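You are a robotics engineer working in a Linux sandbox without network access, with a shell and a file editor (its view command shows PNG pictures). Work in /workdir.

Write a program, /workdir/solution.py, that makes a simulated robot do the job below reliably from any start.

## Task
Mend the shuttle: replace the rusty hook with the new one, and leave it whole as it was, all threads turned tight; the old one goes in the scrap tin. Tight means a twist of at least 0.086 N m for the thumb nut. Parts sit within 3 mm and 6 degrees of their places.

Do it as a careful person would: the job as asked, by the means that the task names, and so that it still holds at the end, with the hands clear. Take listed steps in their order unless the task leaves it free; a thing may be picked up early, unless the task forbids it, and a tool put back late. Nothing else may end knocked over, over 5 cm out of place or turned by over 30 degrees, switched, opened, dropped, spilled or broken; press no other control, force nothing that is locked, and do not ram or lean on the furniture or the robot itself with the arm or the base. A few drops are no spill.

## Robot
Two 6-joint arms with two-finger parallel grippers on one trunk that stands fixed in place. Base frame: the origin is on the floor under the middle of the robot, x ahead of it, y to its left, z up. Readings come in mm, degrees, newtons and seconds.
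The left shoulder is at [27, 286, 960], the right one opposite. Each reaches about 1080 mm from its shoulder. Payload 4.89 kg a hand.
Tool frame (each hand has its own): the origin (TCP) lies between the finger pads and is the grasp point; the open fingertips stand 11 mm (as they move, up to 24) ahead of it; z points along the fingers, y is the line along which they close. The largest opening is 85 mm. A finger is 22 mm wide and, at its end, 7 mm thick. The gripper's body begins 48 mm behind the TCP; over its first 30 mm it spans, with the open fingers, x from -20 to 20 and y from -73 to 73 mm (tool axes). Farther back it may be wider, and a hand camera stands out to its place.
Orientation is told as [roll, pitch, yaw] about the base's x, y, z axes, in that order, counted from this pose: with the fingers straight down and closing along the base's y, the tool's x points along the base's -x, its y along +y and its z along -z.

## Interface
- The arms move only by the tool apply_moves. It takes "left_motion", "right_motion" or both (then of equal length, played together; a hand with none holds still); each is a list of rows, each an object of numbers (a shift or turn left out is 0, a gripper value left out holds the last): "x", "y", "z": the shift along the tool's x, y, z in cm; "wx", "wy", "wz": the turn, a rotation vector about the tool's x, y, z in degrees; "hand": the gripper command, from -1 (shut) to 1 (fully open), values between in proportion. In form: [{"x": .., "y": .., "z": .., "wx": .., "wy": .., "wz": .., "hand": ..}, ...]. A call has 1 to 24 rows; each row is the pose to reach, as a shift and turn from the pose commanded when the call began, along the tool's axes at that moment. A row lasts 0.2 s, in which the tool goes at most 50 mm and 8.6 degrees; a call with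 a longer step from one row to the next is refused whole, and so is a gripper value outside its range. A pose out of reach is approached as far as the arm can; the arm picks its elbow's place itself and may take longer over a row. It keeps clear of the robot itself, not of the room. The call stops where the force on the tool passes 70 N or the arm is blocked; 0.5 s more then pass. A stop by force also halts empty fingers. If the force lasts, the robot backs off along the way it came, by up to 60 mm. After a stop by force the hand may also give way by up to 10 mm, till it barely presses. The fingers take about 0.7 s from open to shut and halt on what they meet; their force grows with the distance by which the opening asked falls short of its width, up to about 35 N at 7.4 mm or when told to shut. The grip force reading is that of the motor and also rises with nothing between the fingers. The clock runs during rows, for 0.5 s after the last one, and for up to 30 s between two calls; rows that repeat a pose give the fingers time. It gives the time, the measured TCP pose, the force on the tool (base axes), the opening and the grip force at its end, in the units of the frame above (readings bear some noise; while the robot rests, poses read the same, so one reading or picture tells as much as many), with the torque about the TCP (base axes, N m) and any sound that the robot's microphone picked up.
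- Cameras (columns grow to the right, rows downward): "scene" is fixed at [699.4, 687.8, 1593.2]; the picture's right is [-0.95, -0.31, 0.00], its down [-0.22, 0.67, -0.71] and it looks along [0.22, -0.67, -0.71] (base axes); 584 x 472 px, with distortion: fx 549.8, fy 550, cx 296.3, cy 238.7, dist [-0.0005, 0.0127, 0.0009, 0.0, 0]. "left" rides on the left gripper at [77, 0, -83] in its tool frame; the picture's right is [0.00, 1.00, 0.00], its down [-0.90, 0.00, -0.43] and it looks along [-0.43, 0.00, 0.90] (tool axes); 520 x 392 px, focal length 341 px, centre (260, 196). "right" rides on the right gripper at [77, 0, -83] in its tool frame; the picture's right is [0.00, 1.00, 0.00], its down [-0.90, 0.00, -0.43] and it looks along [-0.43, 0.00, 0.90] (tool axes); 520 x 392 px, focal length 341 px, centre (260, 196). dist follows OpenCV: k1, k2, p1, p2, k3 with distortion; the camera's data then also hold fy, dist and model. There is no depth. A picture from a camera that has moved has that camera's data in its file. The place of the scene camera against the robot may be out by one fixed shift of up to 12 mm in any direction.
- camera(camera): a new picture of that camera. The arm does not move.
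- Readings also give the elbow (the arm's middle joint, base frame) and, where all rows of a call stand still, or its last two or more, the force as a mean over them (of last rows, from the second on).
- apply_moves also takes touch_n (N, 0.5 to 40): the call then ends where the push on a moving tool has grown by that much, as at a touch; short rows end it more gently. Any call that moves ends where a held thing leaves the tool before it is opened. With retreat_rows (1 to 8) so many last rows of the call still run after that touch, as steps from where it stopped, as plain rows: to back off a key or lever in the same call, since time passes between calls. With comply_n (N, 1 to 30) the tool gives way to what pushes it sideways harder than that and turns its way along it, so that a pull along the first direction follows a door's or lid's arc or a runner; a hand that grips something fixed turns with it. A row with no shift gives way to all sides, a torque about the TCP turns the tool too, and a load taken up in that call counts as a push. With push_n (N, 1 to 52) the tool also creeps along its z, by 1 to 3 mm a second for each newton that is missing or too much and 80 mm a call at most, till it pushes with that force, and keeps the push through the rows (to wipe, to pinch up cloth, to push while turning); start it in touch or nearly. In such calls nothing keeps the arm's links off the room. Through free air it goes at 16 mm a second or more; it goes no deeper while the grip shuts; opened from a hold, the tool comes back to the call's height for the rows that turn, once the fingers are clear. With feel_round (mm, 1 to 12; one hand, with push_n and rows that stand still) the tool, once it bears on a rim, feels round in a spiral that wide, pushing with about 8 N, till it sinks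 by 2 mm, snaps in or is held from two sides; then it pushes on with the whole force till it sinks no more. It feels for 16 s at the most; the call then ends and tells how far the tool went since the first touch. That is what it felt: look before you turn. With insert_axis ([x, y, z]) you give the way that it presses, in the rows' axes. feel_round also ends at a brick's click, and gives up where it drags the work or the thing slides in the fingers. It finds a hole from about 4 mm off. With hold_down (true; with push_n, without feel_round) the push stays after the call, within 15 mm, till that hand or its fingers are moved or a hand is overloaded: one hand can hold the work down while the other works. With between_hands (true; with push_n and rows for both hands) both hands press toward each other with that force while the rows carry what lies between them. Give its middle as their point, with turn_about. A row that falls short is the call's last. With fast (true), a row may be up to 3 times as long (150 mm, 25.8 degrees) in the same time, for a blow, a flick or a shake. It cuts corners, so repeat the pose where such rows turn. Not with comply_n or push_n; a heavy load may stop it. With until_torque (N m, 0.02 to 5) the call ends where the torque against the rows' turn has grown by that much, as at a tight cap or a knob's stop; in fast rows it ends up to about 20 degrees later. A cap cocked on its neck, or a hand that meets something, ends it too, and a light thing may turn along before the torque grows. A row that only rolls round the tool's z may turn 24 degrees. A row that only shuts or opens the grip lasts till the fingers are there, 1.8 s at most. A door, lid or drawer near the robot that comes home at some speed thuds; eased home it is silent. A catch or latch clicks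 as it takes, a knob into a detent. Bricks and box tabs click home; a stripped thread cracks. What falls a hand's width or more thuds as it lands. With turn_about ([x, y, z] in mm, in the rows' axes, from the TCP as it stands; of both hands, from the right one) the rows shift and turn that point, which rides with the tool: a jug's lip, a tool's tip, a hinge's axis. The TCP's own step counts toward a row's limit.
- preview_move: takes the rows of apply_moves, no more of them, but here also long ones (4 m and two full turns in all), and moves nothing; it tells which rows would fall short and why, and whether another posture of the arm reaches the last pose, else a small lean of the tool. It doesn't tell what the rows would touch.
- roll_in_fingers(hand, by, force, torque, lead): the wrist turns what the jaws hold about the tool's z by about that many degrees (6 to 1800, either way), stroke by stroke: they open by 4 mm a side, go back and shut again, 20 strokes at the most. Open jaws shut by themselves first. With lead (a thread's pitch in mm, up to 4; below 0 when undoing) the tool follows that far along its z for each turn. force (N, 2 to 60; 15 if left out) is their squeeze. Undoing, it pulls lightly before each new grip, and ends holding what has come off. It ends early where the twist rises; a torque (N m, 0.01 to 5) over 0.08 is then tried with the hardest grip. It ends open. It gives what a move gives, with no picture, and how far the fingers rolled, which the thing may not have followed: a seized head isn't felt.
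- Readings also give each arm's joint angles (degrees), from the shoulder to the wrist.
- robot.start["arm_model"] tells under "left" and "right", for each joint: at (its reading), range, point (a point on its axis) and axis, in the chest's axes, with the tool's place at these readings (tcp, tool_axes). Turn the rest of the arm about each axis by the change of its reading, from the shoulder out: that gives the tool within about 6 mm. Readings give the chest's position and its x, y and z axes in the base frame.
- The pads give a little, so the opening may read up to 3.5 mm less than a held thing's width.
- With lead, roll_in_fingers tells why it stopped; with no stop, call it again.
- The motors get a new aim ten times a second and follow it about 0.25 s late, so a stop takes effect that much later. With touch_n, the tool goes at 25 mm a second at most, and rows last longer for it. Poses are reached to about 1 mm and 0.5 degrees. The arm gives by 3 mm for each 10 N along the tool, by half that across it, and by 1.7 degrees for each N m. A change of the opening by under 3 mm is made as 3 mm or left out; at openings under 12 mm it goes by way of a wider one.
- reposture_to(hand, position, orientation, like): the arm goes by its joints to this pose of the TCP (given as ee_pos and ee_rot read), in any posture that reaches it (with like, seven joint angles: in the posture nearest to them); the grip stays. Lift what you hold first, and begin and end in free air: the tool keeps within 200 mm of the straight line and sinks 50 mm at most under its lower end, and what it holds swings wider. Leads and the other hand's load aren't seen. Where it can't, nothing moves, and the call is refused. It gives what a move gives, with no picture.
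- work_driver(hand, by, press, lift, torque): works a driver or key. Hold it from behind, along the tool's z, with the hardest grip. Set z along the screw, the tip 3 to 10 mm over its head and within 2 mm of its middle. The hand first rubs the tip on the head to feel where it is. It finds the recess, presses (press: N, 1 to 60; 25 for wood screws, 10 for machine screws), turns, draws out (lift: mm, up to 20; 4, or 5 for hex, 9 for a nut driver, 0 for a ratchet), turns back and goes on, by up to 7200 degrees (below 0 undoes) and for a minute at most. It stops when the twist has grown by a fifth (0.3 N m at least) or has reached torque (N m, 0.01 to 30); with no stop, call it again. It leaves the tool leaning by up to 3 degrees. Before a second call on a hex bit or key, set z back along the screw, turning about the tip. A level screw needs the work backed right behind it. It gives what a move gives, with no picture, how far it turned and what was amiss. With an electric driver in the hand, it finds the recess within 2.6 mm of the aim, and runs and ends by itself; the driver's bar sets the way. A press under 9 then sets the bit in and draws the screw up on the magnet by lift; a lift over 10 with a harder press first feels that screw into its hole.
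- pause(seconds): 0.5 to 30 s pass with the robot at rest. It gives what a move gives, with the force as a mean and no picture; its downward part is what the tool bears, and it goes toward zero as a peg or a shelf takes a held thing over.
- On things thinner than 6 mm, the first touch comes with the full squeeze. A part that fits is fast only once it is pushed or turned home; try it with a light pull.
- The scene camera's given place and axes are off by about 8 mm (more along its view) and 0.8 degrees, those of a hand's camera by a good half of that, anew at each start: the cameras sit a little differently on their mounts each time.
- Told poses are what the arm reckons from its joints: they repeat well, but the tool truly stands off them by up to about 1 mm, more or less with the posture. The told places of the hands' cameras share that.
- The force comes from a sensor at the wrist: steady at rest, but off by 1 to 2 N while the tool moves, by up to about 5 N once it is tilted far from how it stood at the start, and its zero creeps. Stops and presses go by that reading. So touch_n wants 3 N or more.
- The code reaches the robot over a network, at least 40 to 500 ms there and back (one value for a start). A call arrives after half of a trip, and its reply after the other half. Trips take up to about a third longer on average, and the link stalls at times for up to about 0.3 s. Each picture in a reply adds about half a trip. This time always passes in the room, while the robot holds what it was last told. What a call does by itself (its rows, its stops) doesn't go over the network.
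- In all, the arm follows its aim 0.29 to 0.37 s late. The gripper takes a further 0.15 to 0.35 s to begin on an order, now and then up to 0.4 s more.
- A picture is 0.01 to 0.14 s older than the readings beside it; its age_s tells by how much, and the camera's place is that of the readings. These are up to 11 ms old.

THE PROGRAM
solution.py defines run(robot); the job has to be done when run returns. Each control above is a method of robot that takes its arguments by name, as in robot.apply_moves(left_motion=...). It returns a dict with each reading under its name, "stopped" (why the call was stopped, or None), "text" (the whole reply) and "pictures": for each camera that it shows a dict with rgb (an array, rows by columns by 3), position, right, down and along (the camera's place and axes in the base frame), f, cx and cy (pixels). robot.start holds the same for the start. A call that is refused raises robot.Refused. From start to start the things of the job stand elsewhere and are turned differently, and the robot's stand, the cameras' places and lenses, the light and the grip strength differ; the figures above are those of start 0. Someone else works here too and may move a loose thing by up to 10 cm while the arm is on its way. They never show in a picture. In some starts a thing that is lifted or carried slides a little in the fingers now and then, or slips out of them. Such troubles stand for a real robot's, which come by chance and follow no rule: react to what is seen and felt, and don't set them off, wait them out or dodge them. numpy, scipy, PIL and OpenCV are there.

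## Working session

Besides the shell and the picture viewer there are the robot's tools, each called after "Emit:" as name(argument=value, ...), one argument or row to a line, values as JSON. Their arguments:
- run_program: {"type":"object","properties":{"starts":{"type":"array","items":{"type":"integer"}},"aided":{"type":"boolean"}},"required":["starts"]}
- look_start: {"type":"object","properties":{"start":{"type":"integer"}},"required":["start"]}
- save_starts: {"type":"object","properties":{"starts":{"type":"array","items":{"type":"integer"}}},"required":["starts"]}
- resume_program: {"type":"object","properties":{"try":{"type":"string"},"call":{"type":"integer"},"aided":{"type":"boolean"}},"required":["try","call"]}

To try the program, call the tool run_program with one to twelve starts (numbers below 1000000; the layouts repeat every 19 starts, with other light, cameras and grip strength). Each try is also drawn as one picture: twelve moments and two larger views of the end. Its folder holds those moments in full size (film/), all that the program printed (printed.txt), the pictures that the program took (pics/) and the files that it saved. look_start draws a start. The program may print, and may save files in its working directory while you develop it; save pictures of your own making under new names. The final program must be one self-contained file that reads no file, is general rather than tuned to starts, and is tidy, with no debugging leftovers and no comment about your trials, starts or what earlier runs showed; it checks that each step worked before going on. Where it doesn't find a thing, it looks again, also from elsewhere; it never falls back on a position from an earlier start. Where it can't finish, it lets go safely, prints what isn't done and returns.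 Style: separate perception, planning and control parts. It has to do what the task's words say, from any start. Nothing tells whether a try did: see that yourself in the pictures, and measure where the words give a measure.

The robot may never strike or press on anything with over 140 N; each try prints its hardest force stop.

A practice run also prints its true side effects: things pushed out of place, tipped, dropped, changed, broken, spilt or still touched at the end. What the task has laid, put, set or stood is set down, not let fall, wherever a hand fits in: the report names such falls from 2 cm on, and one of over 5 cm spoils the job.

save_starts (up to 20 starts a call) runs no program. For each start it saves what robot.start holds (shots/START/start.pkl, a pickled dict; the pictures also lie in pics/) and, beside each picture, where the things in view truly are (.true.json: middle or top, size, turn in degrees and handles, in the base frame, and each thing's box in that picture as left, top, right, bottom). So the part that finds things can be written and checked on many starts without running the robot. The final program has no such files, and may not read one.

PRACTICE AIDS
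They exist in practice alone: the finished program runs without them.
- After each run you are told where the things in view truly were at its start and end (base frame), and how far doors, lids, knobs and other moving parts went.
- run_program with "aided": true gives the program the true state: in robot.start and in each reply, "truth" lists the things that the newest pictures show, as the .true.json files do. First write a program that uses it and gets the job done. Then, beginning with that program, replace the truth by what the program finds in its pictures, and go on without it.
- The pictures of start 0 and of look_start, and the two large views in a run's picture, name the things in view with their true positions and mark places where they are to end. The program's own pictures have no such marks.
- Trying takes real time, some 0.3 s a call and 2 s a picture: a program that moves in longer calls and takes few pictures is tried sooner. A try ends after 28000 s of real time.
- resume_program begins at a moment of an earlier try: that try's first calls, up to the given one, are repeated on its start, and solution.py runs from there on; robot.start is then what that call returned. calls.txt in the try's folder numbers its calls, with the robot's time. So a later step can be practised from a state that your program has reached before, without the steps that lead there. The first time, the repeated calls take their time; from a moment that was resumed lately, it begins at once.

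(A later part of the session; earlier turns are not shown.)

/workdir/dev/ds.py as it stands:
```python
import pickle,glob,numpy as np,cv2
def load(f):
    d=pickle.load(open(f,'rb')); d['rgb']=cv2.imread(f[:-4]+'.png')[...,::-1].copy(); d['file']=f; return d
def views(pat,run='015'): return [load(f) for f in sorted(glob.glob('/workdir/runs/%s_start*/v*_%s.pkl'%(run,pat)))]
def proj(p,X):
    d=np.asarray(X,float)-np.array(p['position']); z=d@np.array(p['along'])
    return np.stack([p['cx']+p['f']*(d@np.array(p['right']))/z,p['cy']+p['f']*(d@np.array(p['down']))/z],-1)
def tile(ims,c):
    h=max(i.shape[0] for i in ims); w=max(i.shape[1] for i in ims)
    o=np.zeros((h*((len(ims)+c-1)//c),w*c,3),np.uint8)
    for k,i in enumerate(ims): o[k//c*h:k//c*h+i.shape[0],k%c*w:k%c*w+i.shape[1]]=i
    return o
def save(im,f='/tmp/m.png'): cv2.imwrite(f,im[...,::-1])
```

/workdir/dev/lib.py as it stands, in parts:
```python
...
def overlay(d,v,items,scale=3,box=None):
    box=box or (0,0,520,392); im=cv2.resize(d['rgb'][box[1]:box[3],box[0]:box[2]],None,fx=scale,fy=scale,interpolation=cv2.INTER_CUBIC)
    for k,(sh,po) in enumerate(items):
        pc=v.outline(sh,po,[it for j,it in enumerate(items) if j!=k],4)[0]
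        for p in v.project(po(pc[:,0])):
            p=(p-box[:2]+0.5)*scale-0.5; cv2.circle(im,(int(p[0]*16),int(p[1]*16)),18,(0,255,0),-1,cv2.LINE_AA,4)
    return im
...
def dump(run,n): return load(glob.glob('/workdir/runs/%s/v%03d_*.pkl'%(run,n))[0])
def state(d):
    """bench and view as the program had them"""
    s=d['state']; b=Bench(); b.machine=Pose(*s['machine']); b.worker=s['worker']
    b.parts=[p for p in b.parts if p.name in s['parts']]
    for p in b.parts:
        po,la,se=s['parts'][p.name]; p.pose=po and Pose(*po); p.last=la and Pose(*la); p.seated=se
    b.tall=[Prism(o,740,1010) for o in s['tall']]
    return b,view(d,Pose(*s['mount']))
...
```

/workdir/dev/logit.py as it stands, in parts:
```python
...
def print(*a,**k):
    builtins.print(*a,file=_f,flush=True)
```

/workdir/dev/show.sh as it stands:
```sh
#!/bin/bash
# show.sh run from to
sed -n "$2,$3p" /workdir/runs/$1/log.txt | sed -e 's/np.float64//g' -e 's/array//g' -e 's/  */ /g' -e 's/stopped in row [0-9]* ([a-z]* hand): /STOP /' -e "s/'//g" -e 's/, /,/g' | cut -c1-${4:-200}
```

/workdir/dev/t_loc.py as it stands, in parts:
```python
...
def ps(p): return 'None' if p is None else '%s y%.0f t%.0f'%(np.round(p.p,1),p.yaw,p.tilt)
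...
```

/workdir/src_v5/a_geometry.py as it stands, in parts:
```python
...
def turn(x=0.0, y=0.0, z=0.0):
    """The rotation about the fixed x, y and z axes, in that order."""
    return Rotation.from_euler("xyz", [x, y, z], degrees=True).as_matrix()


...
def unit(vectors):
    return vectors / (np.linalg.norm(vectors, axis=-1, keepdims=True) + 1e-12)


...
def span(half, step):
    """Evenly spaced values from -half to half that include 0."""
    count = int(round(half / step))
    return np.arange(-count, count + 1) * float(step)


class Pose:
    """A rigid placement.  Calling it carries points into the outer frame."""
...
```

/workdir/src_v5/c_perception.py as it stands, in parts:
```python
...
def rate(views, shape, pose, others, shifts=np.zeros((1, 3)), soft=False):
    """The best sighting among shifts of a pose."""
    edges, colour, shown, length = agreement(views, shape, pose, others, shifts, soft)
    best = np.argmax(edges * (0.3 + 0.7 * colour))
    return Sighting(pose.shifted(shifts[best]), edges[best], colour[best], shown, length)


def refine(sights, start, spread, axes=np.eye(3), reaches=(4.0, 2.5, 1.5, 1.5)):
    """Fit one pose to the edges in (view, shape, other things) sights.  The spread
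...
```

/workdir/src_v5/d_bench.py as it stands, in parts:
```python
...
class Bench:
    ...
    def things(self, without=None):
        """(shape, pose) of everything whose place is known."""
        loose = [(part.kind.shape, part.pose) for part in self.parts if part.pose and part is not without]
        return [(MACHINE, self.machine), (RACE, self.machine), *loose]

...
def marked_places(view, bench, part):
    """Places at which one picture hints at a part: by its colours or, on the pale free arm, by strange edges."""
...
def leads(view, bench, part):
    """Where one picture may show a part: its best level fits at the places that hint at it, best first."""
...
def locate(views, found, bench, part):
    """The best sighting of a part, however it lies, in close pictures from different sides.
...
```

```bash
cd /workdir; dev/show.sh 030_start173 40 135 200; ls runs/030_start173 | head -70 | tr '\n' ' '; cat dev/lib.py | head -60; cat dev/t_loc.py
```

```text
 c28 45 r [694.7,-150.0,859.6] [-0.1,0.0,89.6] w58.1 F[0.2,-0.3,2.9] T0.01 
 c29 49 r [694.9,-149.4,916.5] [-0.1,0.0,89.6] w58.1 F[0.2,-0.4,-0.8] T0.00 {touch_n: 40} [heard: pop]
 c30 51 r [693.9,-95.3,916.7] [0.0,0.1,89.6] w65.0 F[0.7,-0.3,-0.1] T0.01 
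>> DROP cover at [ -1. 55. 168.]
 c31 52 r [694.6,-94.8,916.6] [-0.1,0.0,89.6] w71.8 F[0.4,-0.2,-0.2] T0.01 
 c32 54 r [694.6,-94.8,916.5] [-0.1,0.0,89.6] w0.0 F[0.1,-0.1,-0.3] T0.01 
 c33 56 r [694.6,-94.8,916.5] [-0.1,0.0,89.6] w0.0 F[0.3,-0.4,0.0] T0.01 {seconds: 1.5} 
!! Mishap ("it isnt between the fingers",)
 c34 60 r [694.0,-95.5,1048.7] [0.0,0.0,89.6] w0.0 F[0.2,0.3,-0.9] T-0.01 
 c35 62 r [694.0,-95.4,1048.7] [0.0,0.0,89.6] w85.1 F[0.0,0.0,-1.0] T0.00 
 v012 search c36
 leads cover [ 695.8 -118.9 866.3] y175.3 t180 0.54; [ 642.7 -175.7 878.3] y179.9 t90 0.52 | true [697.0,-115.0,855.0] y-4 t13 (25.0s)
 c37 89 r [696.9,-119.0,946.5] [0.1,0.1,90.1] w85.1 F[0.2,-0.1,0.4] T0.02 
 v013 inspect c38
 leads cover [ 697. -159.5 892.3] y179.4 t90 0.48; [695.4 -20.7 759.3] y88.2 t180 0.37 | true [697.0,-115.0,855.0] y-4 t13 (36.9s)
 c39 123 r [695.5,-118.9,945.9] [0.3,-0.3,0.0] w85.1 F[-0.3,0.5,0.0] T0.01 
 v014 inspect c40
 leads cover [ 606.8 -136.9 869.3] y-179.8 t180 0.41; [ 683.4 -119.5 858.3] y-0.9 t90 0.41 | true [697.0,-115.0,855.0] y-4 t13 (48.6s)
 locate cover [ 684.4 -105.6 854.7] y6.7 t104 0.29 (14.4s)
 c41 157 r [695.3,-118.6,946.1] [-0.1,0.0,-90.1] w85.1 F[0.2,0.1,-0.8] T0.00 
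 v015 inspect c42
 leads cover [ 645.2 -253.5 901.3] y46.4 t90 0.45; [ 645.2 -273.3 878.3] y179.7 t90 0.37 | true [697.0,-115.0,855.0] y-4 t13 (52.5s)
 locate cover [ 696.7 -153.5 884.6] y178.1 t90 0.26 (13.6s)
 c43 192 r [695.1,-95.2,958.0] [0.1,0.1,82.1] w85.1 F[0.0,0.4,-0.9] T0.00 
 c44 194 r [695.1,-95.3,958.0] [0.1,0.1,90.1] w85.1 F[0.1,-0.5,-1.1] T0.00 
 v016 inspect c45
 leads cover [ 690. -138.1 875.3] y-7.2 t90 0.47; [ 693.7 -161.4 881.3] y87.1 t90 0.38 | true [697.0,-115.0,855.0] y-4 t13 (21.7s)
 c46 220 r [694.5,-94.9,958.1] [-0.1,0.1,-0.2] w85.1 F[0.4,0.3,-1.3] T0.01 
 v017 inspect c47
 leads cover [ 918.3 -120.8 759.3] y-90.1 t180 0.61; [ 624.1 -132.6 878.3] y-179.9 t90 0.58 | true [697.0,-115.0,855.0] y-4 t13 (26.5s)
 locate cover [ 624.7 -142.2 875.8] y180.0 t90 0.36 (8.0s)
 c48 253 r [694.4,-94.9,958.6] [0.4,0.2,-89.7] w85.1 F[0.3,0.5,-1.0] T0.00 
 v018 inspect c49
 leads cover [ 644.5 -264.5 878.3] y-179.9 t90 0.48; [ 694.2 -111.5 887.3] y0.1 t90 0.35 | true [697.0,-115.0,855.0] y-4 t13 (43.9s)
 locate cover [ 645.7 -142.4 873.8] y-0.4 t106 0.32 (16.4s)
 c50 289 r [644.8,-171.6,958.8] [-0.1,0.1,82.1] w85.1 F[0.6,0.4,-1.5] T0.01 
 c51 290 r [641.9,-176.0,958.6] [0.2,-0.2,89.8] w85.1 F[0.7,0.8,-0.9] T0.02 
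 v019 inspect c52
 leads cover [ 633.7 -250.1 878.3] y-179.9 t90 0.54; [ 680.1 -137.4 910.3] y118.3 t90 0.53 | true [697.0,-115.0,855.0] y-4 t13 (31.6s)
 c53 324 r [643.3,-175.5,958.3] [0.0,0.2,0.1] w85.1 F[0.4,0.5,-1.2] T0.01 
 v020 inspect c54
 leads cover [ 686.6 -116.8 866.3] y-174.1 t180 0.32; [ 689. -119.3 866.3] y-0.4 t0 0.30 | true [697.0,-115.0,855.0] y-4 t13 (40.7s)
 locate cover [ 692.8 -115.6 856.2] y-0.8 t14 0.54 (10.8s)
 c55 358 r [642.9,-175.6,958.2] [0.0,0.0,-90.0] w85.1 F[0.4,0.2,-1.3] T0.01 
 v021 inspect c56
 leads cover [ 676.6 -118.6 858.3] y0.2 t90 0.55; [ 663.7 -126.6 881.3] y-90.3 t90 0.54 | true [697.0,-115.0,855.0] y-4 t13 (41.5s)
 locate cover [ 694. -114.8 855. ] y-0.5 t14 0.49 (18.4s)
 c57 392 r [693.8,-93.9,1047.4] [-0.1,-0.3,-0.3] w85.1 F[0.1,-0.4,-1.8] T0.00 
 v022 search c58
 leads cover [ 713.5 -100.8 759.3] y176.5 t180 0.52; [ 701.9 -102.5 768.3] y-4.5 t90 0.52 | true [697.0,-115.0,855.0] y-4 t13 (28.8s)
 c59 425 r [713.2,-101.0,908.6] [-0.2,-0.1,-89.8] w85.1 F[0.4,0.5,-1.3] T0.02 
 c60 427 r [713.3,-101.3,885.9] [-0.3,-0.2,-89.7] w85.1 F[0.7,0.4,-0.3] T0.01 {touch_n: 6} 
 c61 428 r [713.2,-101.5,895.9] [-0.2,-0.2,-89.7] w85.1 F[0.5,0.4,-1.7] T0.01 
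!! Mishap (the hand met something on its way down,)
 c62 429 r [713.2,-101.5,895.8] [-0.2,-0.2,-89.7] w85.1 F[0.4,0.1,-1.6] T0.00 
 c63 431 r [713.5,-101.4,908.4] [-0.2,-0.2,-89.7] w85.1 F[-0.1,0.4,-1.3] T0.00 
 c64 436 r [695.4,-95.6,1041.8] [0.2,-0.1,81.9] w85.1 F[-0.4,1.0,-1.3] T0.02 
 c65 438 r [694.3,-94.7,1048.4] [-0.2,0.0,90.1] w85.1 F[0.3,0.3,-1.8] T-0.01 
 v023 search c66
 leads cover [ 695.5 -118.7 866.3] y175.5 t180 0.55; [701.5 -72.5 791.3] y100.6 t90 0.52 | true [697.0,-115.0,855.0] y-4 t13 (24.1s)
 c67 464 r [696.0,-118.7,946.4] [-0.2,0.0,90.1] w85.1 F[0.4,1.1,-0.7] T0.01 
 v024 inspect c68
 leads cover [ 696.3 -159.5 892.3] y179.4 t90 0.51; [695.7 -20.3 759.3] y-91.4 t180 0.35 | true [697.0,-115.0,855.0] y-4 t13 (41.4s)
 c69 498 r [695.5,-118.3,946.3] [0.0,0.0,-0.1] w85.1 F[0.6,1.3,-1.4] T0.01 
 v025 inspect c70
 leads cover [ 623.6 -136.6 878.3] y-179.8 t90 0.48; [ 683.4 -119. 858.3] y-0.7 t90 0.40 | true [697.0,-115.0,855.0] y-4 t13 (44.8s)
 locate cover [ 684.7 -106.6 856.6] y5.8 t104 0.32 (12.1s)
 c71 532 r [695.4,-118.3,946.2] [-0.1,0.0,-90.3] w85.1 F[0.1,1.0,-1.5] T0.02 
 v026 inspect c72
 leads cover [ 645.1 -253.8 901.3] y64.8 t90 0.44; [ 697.4 -111.2 887.3] y178.0 t90 0.39 | true [697.0,-115.0,855.0] y-4 t13 (48.5s)
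 locate cover [ 645.7 -145.1 866.1] y-0.1 t105 0.25 (18.8s)
 c73 567 r [694.9,-96.1,958.0] [0.1,-0.1,82.4] w85.1 F[0.4,-0.3,-1.9] T0.00 
 c74 568 r [694.5,-94.4,958.3] [0.0,0.0,90.1] w85.1 F[0.1,0.1,-1.5] T0.01 
 v027 inspect c75
 leads cover [ 690. -137.3 875.3] y-7.1 t90 0.48; [ 692.4 -117.5 875.3] y-7.1 t90 0.37 | true [697.0,-115.0,855.0] y-4 t13 (31.0s)
 c76 602 r [694.4,-94.4,958.1] [-0.1,0.1,-0.4] w85.1 F[0.1,0.0,-1.8] T0.02 
 v028 inspect c77
 leads cover [ 917.1 -120.2 759.3] y-90.1 t180 0.65; [ 916.7 -120.2 759.3] y-90.1 t0 0.58 | true [697.0,-115.0,855.0] y-4 t13 (40.2s)
 locate cover [ 624.8 -145.1 876.1] y179.8 t91 0.37 (13.0s)
 c78 636 r [694.7,-94.9,958.7] [0.1,0.0,-89.6] w85.1 F[0.1,0.5,-1.2] T0.02 
 v029 inspect c79
 leads cover [ 644.8 -265.7 878.3] y-179.8 t90 0.43; [ 644.5 -249.4 901.3] y76.9 t90 0.43 | true [697.0,-115.0,855.0] y-4 t13 (44.8s)
 locate cover [ 642.3 -189.2 859.4] y178.5 t88 0.29 (17.9s)
 c80 672 r [701.6,-74.0,910.2] [-0.1,-0.1,82.0] w85.1 F[0.6,0.1,-0.7] T0.02 
 c81 673 r [701.3,-72.6,907.8] [-0.1,-0.1,90.0] w85.1 F[0.5,0.3,-0.5] T0.02 
 c82 676 r [700.9,-72.5,871.2] [-0.1,-0.1,90.0] w85.1 F[0.1,0.5,-0.1] T0.03 {touch_n: 6} 
 v030 inspect c83
 leads cover [ 696.1 -152. 875.3] y0.0 t90 0.53; [ 692.4 -114. 887.3] y179.9 t90 0.40 | true [697.0,-115.0,855.0] y-4 t13 (45.0s)
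 c84 707 r [701.0,-72.4,907.9] [0.2,0.3,90.0] w85.1 F[0.0,0.5,-1.5] T0.00 
 c85 711 r [701.6,-72.1,908.6] [0.0,-0.1,-0.2] w85.1 F[0.1,0.9,-1.2] T0.00 
 c86 713 r [701.7,-72.7,887.8] [-0.2,-0.1,-0.1] w85.1 F[0.0,1.2,0.6] T0.03 {touch_n: 6} 
 c87 714 r [701.6,-73.1,897.0] [0.0,-0.1,-0.1] w85.1 F[0.5,0.8,-1.7] T0.00 
!! Mishap (the hand met something on its way down,)
 c88 715 r [701.5,-73.0,896.9] [0.0,-0.1,-0.1] w85.1 F[0.1,0.8,-1.6] T0.00 
 c89 717 r [701.4,-72.9,908.9] [0.0,-0.1,-0.1] w85.1 F[0.6,0.7,-2.0] T0.00 
 c90 720 r [695.0,-94.1,1048.1] [0.1,0.4,89.9] w85.1 F[-0.4,0.4,-1.5] T0.00 
calls.txt film film.png log.txt pics printed.txt solution.py v001_cal.pkl v001_cal.png v002_cal.pkl v002_cal.png v003_cal.pkl v003_cal.png v004_cal.pkl v004_cal.png v005_cal.pkl v005_cal.png v006_cal.pkl v006_cal.png v007_survey.pkl v007_survey.png v008_survey.pkl v008_survey.png v009_survey.pkl v009_survey.png v010_look_at_shuttle.pkl v010_look_at_shuttle.png v011_approach.pkl v011_approach.png v012_search.pkl v012_search.png v013_inspect.pkl v013_inspect.png v014_inspect.pkl v014_inspect.png v015_inspect.pkl v015_inspect.png v016_inspect.pkl v016_inspect.png v017_inspect.pkl v017_inspect.png v018_inspect.pkl v018_inspect.png v019_inspect.pkl v019_inspect.png v020_inspect.pkl v020_inspect.png v021_inspect.pkl v021_inspect.png v022_search.pkl v022_search.png v023_search.pkl v023_search.png v024_inspect.pkl v024_inspect.png v025_inspect.pkl v025_inspect.png v026_inspect.pkl v026_inspect.png v027_inspect.pkl v027_inspect.png v028_inspect.pkl v028_inspect.png v029_inspect.pkl v029_inspect.png v030_inspect.pkl v030_inspect.png v031_search.pkl v031_search.png v032_inspect.pkl import sys,glob,os; sys.path.insert(0,'/workdir/dev')
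from ds import load,views as dsviews,tile,save
import pickle
for _f in sorted(glob.glob('/workdir/src/[a-z]_*.py')): exec(compile(open(_f).read(),_f,'exec'))
np.set_printoptions(suppress=True,precision=2,linewidth=170)
R0=np.diag([-1.,1,-1])
def pic(d): return dict(d['pic'],rgb=d['rgb'])
def toolpose(d): return Pose(d['p'],turn(*d['rpy'])@R0)
_m={}
def mount(run,side):
    f='/workdir/runs/%s/mount_%s.pkl'%(run,side)
    if (run,side) not in _m:
        if os.path.exists(f): _m[run,side]=Pose(*pickle.load(open(f,'rb')))
        else:
            ds=[d for d in map(load,sorted(glob.glob('/workdir/runs/%s/v*_cal.pkl'%run))) if d['side']==side]
            m=_m[run,side]=calibrate_mount([(pic(d),d['w']) for d in ds]); pickle.dump((m.p,m.R),open(f,'wb'))
    return _m[run,side]
def view(d,m=None): return View(pic(d),toolpose(d),d['w'],m or mount(d['file'].split('/')[3],d['side']))
def get(run,pat): return [load(f) for f in sorted(glob.glob('/workdir/runs/%s/v*_%s.pkl'%(run,pat)))]
RUNS=[r.split('/')[-1] for r in sorted(glob.glob('/workdir/runs/01[45]_start*'))]
def tpose(t): return Pose(t['centre'],turn(z=t['yaw']+90))
def truth(d,name,near=None):
    c=[t for t in d['truth'] if name in t['name'] and 'centre' in t]; near=d['p'] if near is None else near
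    return min(c,key=lambda t:np.linalg.norm(np.array(t['centre'][:2])-near[:2])) if c else None
def overlay(d,v,items,scale=3,box=None):
    box=box or (0,0,520,392); im=cv2.resize(d['rgb'][box[1]:box[3],box[0]:box[2]],None,fx=scale,fy=scale,interpolation=cv2.INTER_CUBIC)
    for k,(sh,po) in enumerate(items):
        pc=v.outline(sh,po,[it for j,it in enumerate(items) if j!=k],4)[0]
        for p in v.project(po(pc[:,0])):
            p=(p-box[:2]+0.5)*scale-0.5; cv2.circle(im,(int(p[0]*16),int(p[1]*16)),18,(0,255,0),-1,cv2.LINE_AA,4)
    return im
def around_px(v,p,h):
    u=v.project(np.array(p,float)).astype(int); u=np.clip(u,h,[520-h,392-h]); return (u[0]-h,u[1]-h,u[0]+h,u[1]+h)
def dm(m):
    return np.r_[m.p-CAMERA_MOUNT.p,Rotation.from_matrix(m.R@CAMERA_MOUNT.R.T).as_rotvec(degrees=True)]
K={'nut':(nut_kind(),'thumb nut'),'bobbin':(bobbin_kind(),'wound bobbin'),'case':(case_kind(),'bobbin case'),'new':(hook_kind('steel'),'new hook'),'old':(hook_kind('rust'),'rusty hook'),'ring':(ring_kind(),'race ring'),'cover':(cover_kind(),'shuttle cover')}
def per_edge(v,sh,po,others=(),reach=2.5):
    out={}
    items=[('c',c) for c in sh.circles]+[('r',r) for r in sh.rods]
    for k,(t,e) in enumerate(items):
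        s=Shape(sh.skin); s.solids=sh.solids; s.circles=[e] if t=='c' else []; s.rods=[e] if t=='r' else []
        eye=po.inverse()(v.camera.p); pc=s.edges(eye,3*v.mm_per_pixel(po.p)); pc=pc[v.shows(po(pc[:,0]),others)]
        if len(pc)<3: continue
        px,n=v.trace(po(pc)); q,st=v.snap(px,n,reach)
        if t=='c':
            c=np.array([0,e[2],e[1]]); d=unit(pc[:,0]-c); dr=((v.project(po(pc[:,0]+d*0.1))-px)*n).sum(1)/0.1; dz=((v.project(po(pc[:,0]+UP*0.1))-px)*n).sum(1)/0.1
            out['c r%.1f z%.1f y%.0f'%e]=np.c_[dr,dz,((q-px)*n).sum(1),st]
        else:
            d=pc[:,0]-(e[0]+e[1])/2 if e[2] and abs(e[0][0])+abs(e[1][0])==0 else pc[:,0].copy(); w=unit(e[1]-e[0]); d=d-np.outer(d@w,w); d[:,2]=0; d=unit(d)
            dr=((v.project(po(pc[:,0]+d*0.1))-px)*n).sum(1)/0.1; dz=((v.project(po(pc[:,0]+UP*0.1))-px)*n).sum(1)/0.1
            out['l %s %s'%(e[0],e[1])]=np.c_[dr,dz,((q-px)*n).sum(1),st]
    return out
def report(acc):
    for k,a in acc.items():
        a=np.concatenate(a); w=np.clip(a[:,3]/10,0,1); x=np.zeros(2)
        for _ in range(8):
            W=w/(1+((a[:,2]-a[:,:2]@x)/0.5)**2); x=np.linalg.solve(a[:,:2].T@(a[:,:2]*W[:,None])+np.diag([1,len(a)*0.02]),a[:,:2].T@(W*a[:,2]))
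        print('    ',k,'n',len(a),'dr,dz',x,'str %.0f'%np.median(a[:,3]),'mad %.2f'%np.median(abs(a[:,2]-a[:,:2]@x)))
def bench_from(d,S=None):
    """bench from the truth in a dumped view"""
exec(open('/workdir/dev/lib.py').read())
import time
def ps(p): return 'None' if p is None else '%s y%.0f t%.0f'%(np.round(p.p,1),p.yaw,p.tilt)
def tr(ds,part):
    c=[t for d in ds for t in d['truth'] if (part.name.split()[-1] in t['name'] if 'hook' not in part.name else t['name']==part.name) and ('case' in t['name'])==('case' in part.name) and 'centre' in t]
    return c
def case(run,ns,name,show=None):
    ds=[dump(run,n) for n in ns]; b,_=state(ds[0]); vs=[state(d)[1] for d in ds]; p=byname(b,name); p.last=p.last or p.pose; p.pose=None; p.seated=False
    c=[t for t in tr(ds,p) if not any(o.pose and 'nut' in o.name and 'nut' in name and np.linalg.norm(o.pose.p-t['centre'])<8 for o in b.parts)]
    t0=time.process_time(); f=[leads(v,b,p) for v in vs]; t1=time.process_time(); r=locate(vs,f,b,p); t2=time.process_time()
    t=c[0] if c else None
    print(run,ns,name,'true',t and (b.machine.inverse()(t['centre']).round(),t['tilt']),'got',r and ('err %s t%.0f sc %.2f e%.2f c%.2f sh%.2f'%(t and (r.pose.p-t['centre']).round(1),r.pose.tilt,r.score,r.edges,r.colour,r.shown)),'%.0f+%.0fs'%(t1-t0,t2-t1),flush=True)
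    if show is not None and r:
        for d,v in zip(ds,vs): show.append(overlay(d,v,[(p.kind.shape,r.pose)],3,around_px(v,t['centre'] if t else r.pose.p,70)))
    return b,p,r,vs
if __name__=='__main__':
    ims=[]
    for run,ns,name in (('020_start2',(19,20),'bobbin case'),('020_start2',(39,40),'outer thumb nut'),('020_start2',(66,67),'race ring'),('020_start2',(66,67,68),'race ring')): case(run,ns,name,ims)
    save(tile(ims,4))
```

View /workdir/runs/030_start176/film.png

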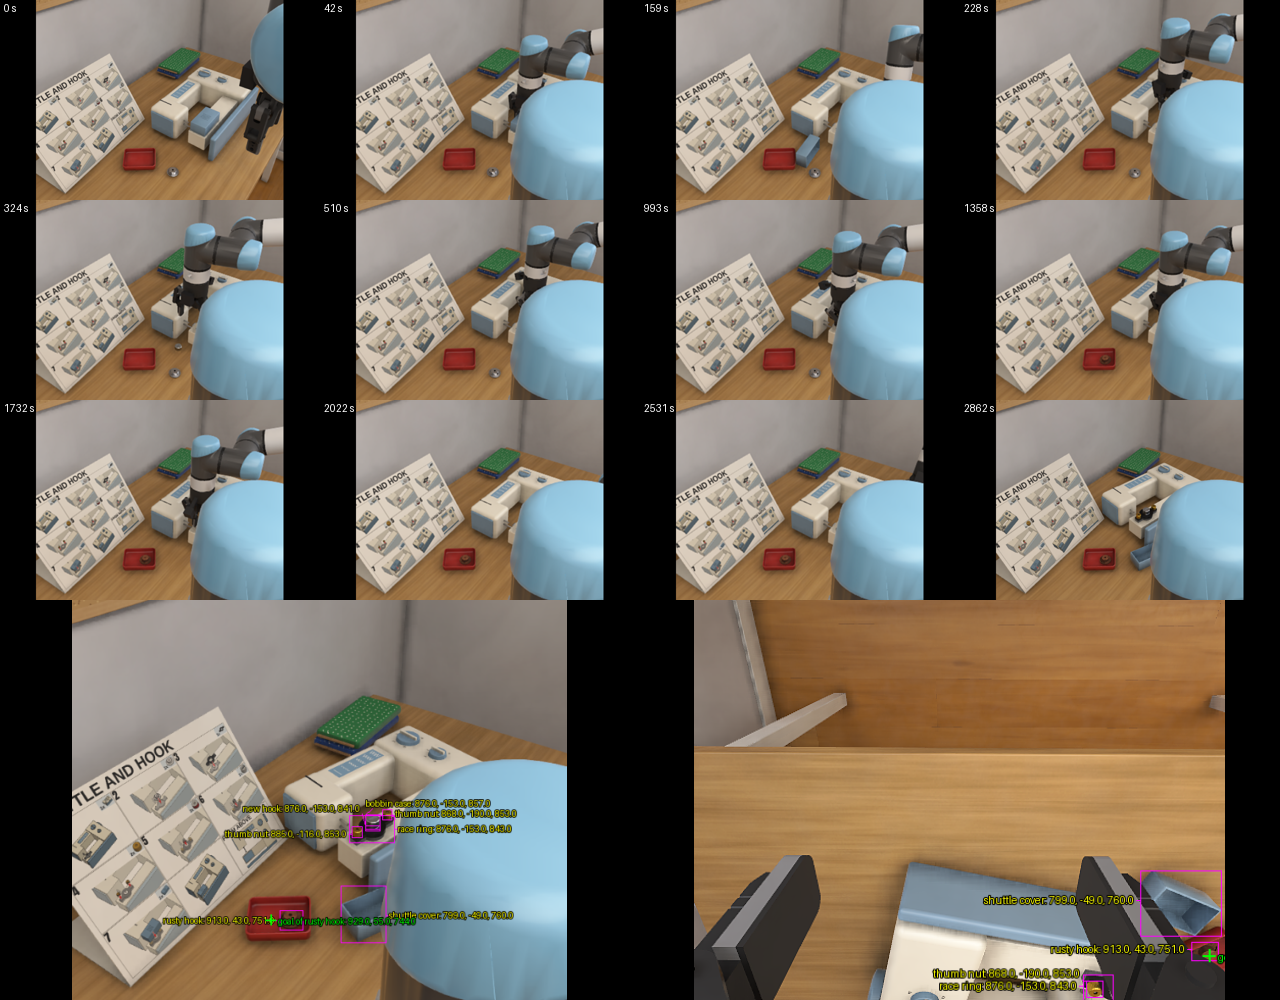

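```bash
cd /workdir; sed -n 60,100p dev/lib.py; cat > /tmp/a.py <<'E'
exec(open('/workdir/dev/t_loc.py').read().split("if __name__")[0])
run='030_start173'; ns=(12,13,14,15,16,19,20,21,22)
ds=[dump(run,n) for n in ns]; b,_=state(ds[0]); vs=[state(d)[1] for d in ds]; p=b.cover; p.pose=None
o=b.things(p); sh=p.kind.shape
pose=Pose((697,-115,855),turn(x=-13,z=-4))
for R in (turn(x=-13,z=-4),turn(x=13,z=-4)):
    q=refine([(v,sh,o) for v in vs],Pose(pose.p,R),(1,1,1,4,4,4),np.eye(3),(6,4,2.5,1.5,1.5))
    print(ps(q),['%.2f'%rate([v],sh,q,o).score for v in vs],rate(vs,sh,q,o).score)
    if rate(vs,sh,q,o).score>0.4: pose=q
save(tile([overlay(d,v,[(sh,pose)],1) for d,v in zip(ds,vs)],3))
E
OMP_NUM_THREADS=1 python /tmp/a.py
```

```text
    """bench from the truth in a dumped view"""
    b=Bench(); T=d['truth']
    m=[t for t in T if 'machine' in t['name']]
    b.machine=Pose(np.array(m[0]['centre'])-[69,-140,67],turn(z=m[0]['yaw']+90)) if m else Pose(S)
    nuts=list(b.nuts)
    for t in T:
        n=t['name']
        p={'shuttle cover':b.cover,'bobbin case':b.case,'wound bobbin':b.bobbin,'race ring':b.ring,'rusty hook':b.old_hook,'new hook':b.new_hook}.get(n)
        if n=='thumb nut': p=nuts.pop() if t['centre'][1]>b.machine.p[1] and len(nuts)>1 else nuts.pop(0)
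        if n=='scrap tin': b.tin.pose=Pose(np.array(t['top'])+[0,0,7] if 'top' in t else t['centre'],turn(z=t['yaw']+90))
        if p:
            po=Pose(t['centre'],turn(x=180 if t['tilt']>170 else 0,z=t['yaw']+90))
            if p in (b.old_hook,b.new_hook): po.p[2]+=0.5
            b.place(p,po)
    return b
def runS(run): return np.array(truth(get(run,'surveyR')[0],'cover')['centre'])-[0,0,110]
def part_of(b,kind,near):
    c={'cover':[b.cover],'case':[b.case],'bobbin':[b.bobbin],'ring':[b.ring],'old':[b.old_hook],'new':[b.new_hook],'nut':b.nuts}[kind]
    c=[p for p in c if p.pose]
    return min(c,key=lambda p:np.linalg.norm(p.pose.p[:2]-near[:2])) if c else None
def dump(run,n): return load(glob.glob('/workdir/runs/%s/v%03d_*.pkl'%(run,n))[0])
def state(d):
    """bench and view as the program had them"""
    s=d['state']; b=Bench(); b.machine=Pose(*s['machine']); b.worker=s['worker']
    b.parts=[p for p in b.parts if p.name in s['parts']]
    for p in b.parts:
        po,la,se=s['parts'][p.name]; p.pose=po and Pose(*po); p.last=la and Pose(*la); p.seated=se
    b.tall=[Prism(o,740,1010) for o in s['tall']]
    return b,view(d,Pose(*s['mount']))
def byname(b,n): return [p for p in b.parts if p.name==n][0]
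[ 696.4 -114.6  854.6] y-4 t14 ['0.71', '0.88', '0.75', '0.76', '0.84', '0.78', '0.69', '0.62', '0.71'] 0.7536636134159371
[ 696.4 -115.2  855.2] y-3 t13 ['0.46', '0.25', '0.15', '0.37', '0.32', '0.38', '0.24', '0.34', '0.19'] 0.2963933401851586
```

View /tmp/m.png

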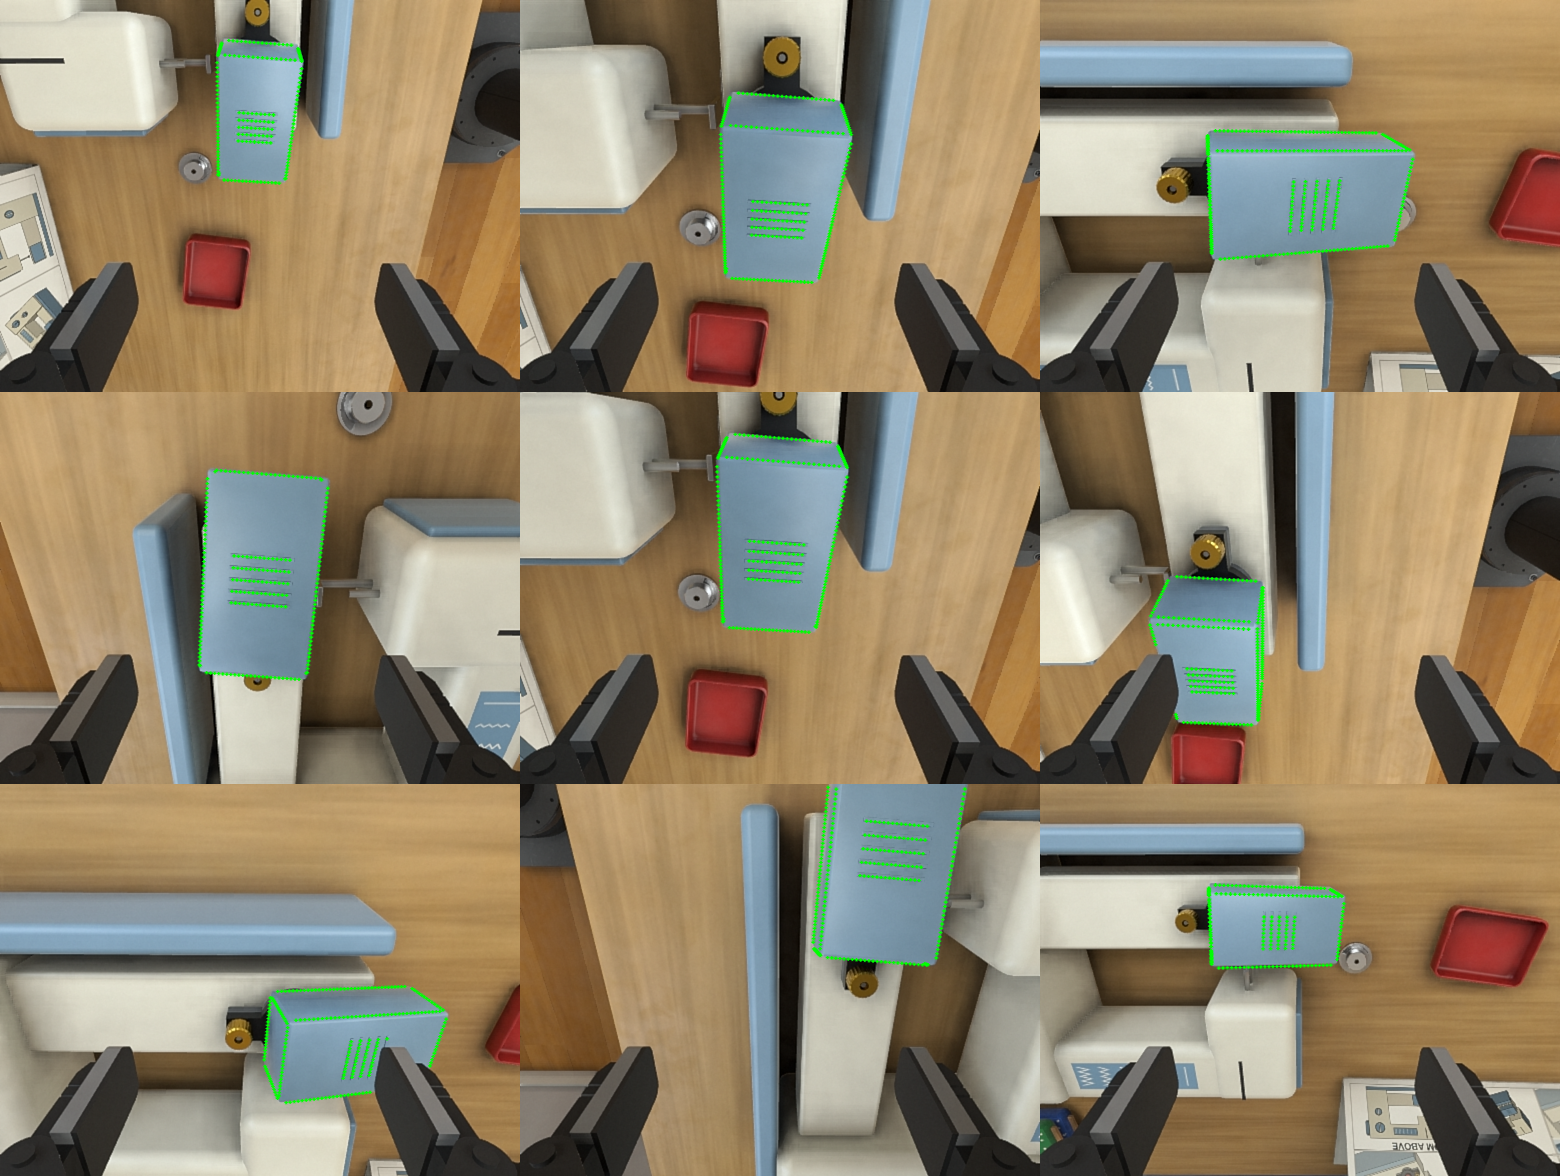

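```bash
cd /workdir; cat > /tmp/a.py <<'E'
exec(open('/workdir/dev/t_loc.py').read().split("if __name__")[0])
run='030_start173'; ns=eval(sys.argv[1])
ds=[dump(run,n) for n in ns]; b,_=state(ds[0]); vs=[state(d)[1] for d in ds]; p=b.cover; p.pose=None
o=b.things(p); sh=p.kind.shape
t0=time.process_time()
f=[leads(v,b,p) for v in vs]; print(time.process_time()-t0)
for v,ls in zip(vs,f):
    print('places',[np.round(q) for q in marked_places(v,b,p)])
    for s in ls[:12]:
        st=rate(vs,sh,s.pose,o,span(40,0.7)[:,None]*unit(s.pose.p-v.camera.p),True)
        print('  ',ps(s.pose),'%.2f e%.2f c%.2f'%(s.score,s.edges,s.colour),'->',ps(st.pose),'%.2f e%.2f c%.2f'%(st.score,st.edges,st.colour))
r=locate(vs,f,b,p); print(ps(r.pose),r.score)
E
export OMP_NUM_THREADS=1; python /tmp/a.py '(13,14)' > /tmp/o1 & python /tmp/a.py '(12,22)' > /tmp/o2; wait; cat /tmp/o1 /tmp/o2; dev/show.sh 030_start176 1019 1038 200
```

```text
62.050921302999996
places [array([707., -20., 739.]), array([ 639., -213.,  849.]), array([ 706., -157.,  846.]), array([ 807., -113.,  849.]), array([ 696., -141.,  863.]), array([ 694., -111.,  858.]), array([ 712., -177.,  829.])]
   [ 697.  -159.5  892.3] y179 t90 0.48 e0.56 c0.80 -> [ 697.  -159.3  891.7] y179 t90 0.18 e0.30 c0.46
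   [695.4 -20.7 759.3] y88 t180 0.37 e0.42 c0.86 -> [695.4 -17.3 754.1] y88 t180 0.12 e0.16 c0.62
   [ 691.4 -153.7  898.3] y-70 t90 0.35 e0.35 c1.00 -> [ 691.4 -153.5  897.7] y-70 t90 0.10 e0.14 c0.60
   [ 699.4 -145.9  875.3] y178 t90 0.35 e0.40 c0.80 -> [ 699.4 -145.2  873.3] y178 t90 0.16 e0.20 c0.70
   [ 696.6 -168.8  849.3] y-180 t180 0.31 e0.38 c0.75 -> [ 696.6 -169.   850.7] y-180 t180 0.14 e0.20 c0.56
   [ 694.4 -153.9  881.3] y115 t90 0.31 e0.31 c1.00 -> [ 694.1 -144.9  850.4] y115 t90 0.15 e0.16 c0.85
   [681.8 -43.6 759.3] y-8 t0 0.30 e0.30 c1.00 -> [681.9 -44.  759.9] y-8 t0 0.06 e0.08 c0.59
   [ 695.3 -160.3  849.3] y-2 t0 0.29 e0.41 c0.60 -> [ 695.2 -154.   818.5] y-2 t0 0.15 e0.20 c0.60
   [ 695.1 -133.5  887.3] y-8 t90 0.24 e0.28 c0.80 -> [ 695.1 -133.2  886.7] y-8 t90 0.13 e0.17 c0.68
   [ 704.3 -160.8  915.3] y30 t90 0.24 e0.31 c0.67 -> [ 704.4 -160.6  914.7] y30 t90 0.10 e0.17 c0.43
   [ 654.2 -225.6  878.3] y-180 t90 0.24 e0.30 c1.00 -> [ 655.8 -224.5  884.3] y-180 t90 0.10 e0.26 c0.30
   [ 683.4 -130.5  910.3] y-88 t90 0.21 e0.29 c0.60 -> [ 683.3 -130.2  909.7] y-88 t90 0.06 e0.10 c0.46
places [array([ 848., -211.,  849.]), array([731., -52., 739.]), array([ 700., -145.,  863.]), array([ 629., -231.,  849.]), array([ 628., -113.,  849.]), array([818., -99., 849.]), array([ 692., -129.,  846.]), array([ 661., -159.,  829.]), array([ 660., -118.,  829.])]
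   [ 606.8 -136.9  869.3] y-180 t180 0.41 e0.47 c0.80 -> [ 606.1 -138.2  857.5] y-180 t180 0.15 e0.23 c0.50
   [ 683.4 -119.5  858.3] y-1 t90 0.41 e0.41 c1.00 -> [ 684.6 -119.5  855.1] y-1 t90 0.22 e0.22 c1.00
   [ 678.8 -125.8  875.3] y0 t90 0.39 e0.44 c0.86 -> [ 678.6 -125.8  876. ] y0 t90 0.18 e0.21 c0.83
   [ 660.9 -136.4  858.3] y0 t90 0.38 e0.44 c0.80 -> [ 660.5 -136.2  859.7] y0 t90 0.15 e0.25 c0.40
   [ 648.2 -146.7  849.3] y-180 t180 0.31 e0.36 c0.81 -> [ 652.8 -150.8  823.5] y-180 t180 0.18 e0.21 c0.80
   [ 671.3 -133.5  849.3] y90 t0 0.30 e0.35 c0.80 -> [ 671.7 -133.6  848. ] y90 t0 0.18 e0.21 c0.79
   [736.  -58.2 759.3] y89 t180 0.30 e0.33 c0.90 -> [736.  -58.2 759.3] y89 t180 0.13 e0.17 c0.65
   [711.8 -78.7 768.3] y-12 t90 0.30 e0.30 c1.00 -> [712.8 -78.3 765.7] y-12 t90 0.14 e0.22 c1.00
   [ 711.4 -127.6  915.3] y-175 t90 0.30 e0.39 c0.67 -> [ 711.8 -127.6  914.8] y-175 t90 0.09 e0.15 c0.47
   [713.2 -73.6 791.3] y-130 t90 0.30 e0.30 c0.96 -> [713.7 -73.4 790.1] y-130 t90 0.24 e0.24 c0.99
   [ 669.  -117.6  881.3] y-87 t90 0.29 e0.29 c1.00 -> [ 659.6 -117.7  907.7] y-87 t90 0.08 e0.12 c0.56
   [ 690.  -113.6  866.3] y-174 t180 0.27 e0.31 c0.83 -> [ 692.1 -113.4  861.9] y-174 t180 0.20 e0.23 c0.80
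[ 684.4 -105.6  854.7] y7 t104 0.29497320089759516
37.710593787
places [array([704., -51., 739.]), array([ 703., -155.,  863.]), array([ 639., -195.,  849.]), array([ 969.,   65., 1010.]), array([ 971.,  132., 1010.]), array([ 845., -105.,  849.]), array([ 696., -126.,  846.]), array([ 710., -179.,  829.]), array([ 662., -157.,  829.])]
   [ 695.8 -118.9  866.3] y175 t180 0.54 e0.54 c1.00 -> [ 696.1 -115.3  848.5] y175 t180 0.40 e0.40 c1.00
   [ 642.7 -175.7  878.3] y180 t90 0.52 e0.52 c1.00 -> [ 637.5 -175.8  851.5] y180 t90 0.35 e0.37 c0.91
   [701.6 -72.6 791.3] y76 t90 0.51 e0.53 c1.00 -> [701.2 -77.  806.1] y76 t90 0.23 e0.23 c1.00
   [686.6 -76.  759.3] y172 t180 0.50 e0.50 c1.00 -> [686.5 -74.5 753.9] y172 t180 0.11 e0.15 c0.57
   [687.9 -77.5 759.3] y-6 t0 0.45 e0.45 c1.00 -> [688.  -79.5 766.8] y-6 t0 0.05 e0.06 c0.62
   [ 689.9 -136.6  892.3] y-6 t90 0.41 e0.47 c0.80 -> [ 689.7 -134.5  879.2] y-6 t90 0.19 e0.23 c0.80
   [ 695.6 -136.3  915.3] y-177 t90 0.39 e0.39 c1.00 -> [ 696.2 -129.6  876.7] y-177 t90 0.10 e0.10 c1.00
   [ 696.6 -119.1  866.3] y-6 t0 0.38 e0.38 c1.00 -> [ 697.  -114.4  843.7] y-6 t0 0.38 e0.38 c1.00
   [ 693.1 -166.9  849.3] y0 t0 0.37 e0.44 c0.75 -> [ 693.1 -167.2  859.8] y0 t0 0.17 e0.25 c0.56
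   [ 642.8 -160.1  858.3] y175 t90 0.36 e0.36 c1.00 -> [ 638.7 -158.9  835.6] y175 t90 0.30 e0.36 c0.77
   [ 686.  -166.1  858.3] y0 t90 0.35 e0.43 c0.75 -> [ 685.8 -165.9  850.6] y0 t90 0.15 e0.22 c0.56
   [ 691.1 -161.9  883.3] y-1 t0 0.34 e0.45 c0.65 -> [ 691.  -161.   864.5] y-1 t0 0.14 e0.20 c0.62
places [array([726., -75., 739.]), array([ 697., -142.,  863.]), array([ 629., -226.,  849.]), array([ 629., -278.,  849.]), array([ 968.,  -15., 1010.]), array([ 628., -112.,  849.]), array([ 691., -130.,  846.]), array([ 663., -115.,  829.]), array([ 664., -166.,  829.])]
   [ 713.5 -100.8  759.3] y176 t180 0.52 e0.56 c1.00 -> [ 707.7 -100.3  781. ] y176 t180 0.34 e0.36 c1.00
   [ 701.9 -102.5  768.3] y-4 t90 0.52 e0.57 c1.00 -> [ 701.8 -102.4  769. ] y-4 t90 0.21 e0.34 c1.00
   [ 650.2 -115.5  881.3] y154 t90 0.50 e0.50 c1.00 -> [ 650.1 -115.5  882. ] y154 t90 0.07 e0.10 c0.50
   [ 693.1 -111.3  866.3] y178 t180 0.50 e0.50 c1.00 -> [ 697.2 -112.3  852.3] y178 t180 0.43 e0.43 c1.00
   [ 714.2 -100.9  759.3] y-3 t0 0.46 e0.55 c1.00 -> [ 703.9 -100.   797.9] y-3 t0 0.17 e0.26 c1.00
   [ 630.2 -202.   878.3] y180 t90 0.46 e0.46 c1.00 -> [ 632.  -214.5  849.5] y180 t90 0.23 e0.26 c0.98
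   [ 630.5 -135.7  878.3] y180 t90 0.45 e0.45 c1.00 -> [ 632.4 -140.8  848.7] y180 t90 0.23 e0.25 c0.89
   [ 670.7 -145.   858.3] y-0 t90 0.43 e0.58 c0.63 -> [ 670.4 -144.8  859.7] y-0 t90 0.31 e0.39 c0.71
   [ 693.1 -109.6  866.3] y-2 t0 0.42 e0.42 c0.99 -> [ 697.1 -110.5  852.9] y-2 t0 0.37 e0.39 c0.95
   [ 680.8 -114.   858.3] y-7 t90 0.42 e0.42 c1.00 -> [ 685.6 -115.6  838.7] y-7 t90 0.31 e0.31 c1.00
   [ 670.9 -120.2  898.3] y-150 t90 0.41 e0.41 c1.00 -> [ 669.5 -119.5  904.4] y-150 t90 0.12 e0.19 c0.50
   [ 607.9 -203.8  869.3] y180 t180 0.39 e0.39 c1.00 -> [ 607.8 -205.7  864.8] y180 t180 0.18 e0.30 c0.56
[ 695.4 -114.8  853.6] y175 t166 0.6514896154403687
>> DROP cover at [-160. -221. 84.]
 c760 2527 r [634.8,-366.0,867.8] [-0.1,-23.1,90.0] w71.9 F[0.6,2.2,1.6] T0.04 
 c761 2529 r [634.8,-366.3,869.8] [-0.2,-23.1,90.0] w0.0 F[0.0,2.2,9.1] T0.07 
 c762 2531 r [634.8,-366.3,869.8] [-0.2,-23.1,90.0] w0.0 F[0.5,2.2,9.0] T0.09 {seconds: 1.5} 
!! Mishap ("it isnt between the fingers",)
 c763 2532 r [635.0,-366.1,890.3] [-0.2,-23.0,90.0] w0.0 F[0.9,2.4,1.4] T0.05 [STOP the held thing left the tool; the commanded pose is now the measured ]
 c764 2534 r [635.0,-366.1,890.6] [-0.1,-23.1,90.0] w85.2 F[1.0,2.2,1.6] T0.05 
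 c765 2537 r [635.4,-372.1,929.6] [0.0,0.0,90.0] w85.2 F[1.1,1.4,1.4] T0.02 {touch_n: 6} 
 v133 search c766
 leads cover [ 654.1 -371.7 792. ] y2.8 t90 0.94; [ 674.7 -343. 760. ] y90.2 t180 0.43 | true [654.0,-371.0,792.0] y0 t90 (13.5s)
 c767 2552 r [652.8,-371.4,908.9] [0.1,0.0,89.9] w85.2 F[1.2,1.1,2.1] T0.03 
 c768 2555 r [655.0,-372.1,872.1] [0.1,-0.1,90.5] w85.2 F[1.6,1.2,1.8] T0.03 {touch_n: 6} 
 v134 inspect c769
 leads cover [ 709.2 -380.6 879. ] y-27.8 t90 0.38; [ 659. -326. 760.] y-90.1 t180 0.33 | true [654.0,-371.0,792.0] y0 t90 (12.3s)
 c770 2569 r [655.1,-371.9,908.9] [0.0,-0.1,90.4] w85.2 F[1.5,1.1,1.0] T0.02 
 c771 2572 r [654.1,-371.7,908.8] [0.0,0.0,0.2] w85.2 F[1.7,1.0,1.5] T0.00 
 c772 2575 r [654.0,-371.9,871.5] [0.0,0.0,0.2] w85.2 F[1.5,1.2,2.3] T0.01 {touch_n: 6} 
 v135 inspect c773
 leads cover [ 653.8 -370.9 792. ] y-129.5 t90 0.86; [ 673.3 -363.6 769. ] y-90.0 t90 0.30 | true [654.0,-371.0,792.0] y0 t90 (15.8s)
 locate cover [ 654. -371.1 792. ] y-65.9 t90 0.82 (2.1s)
```

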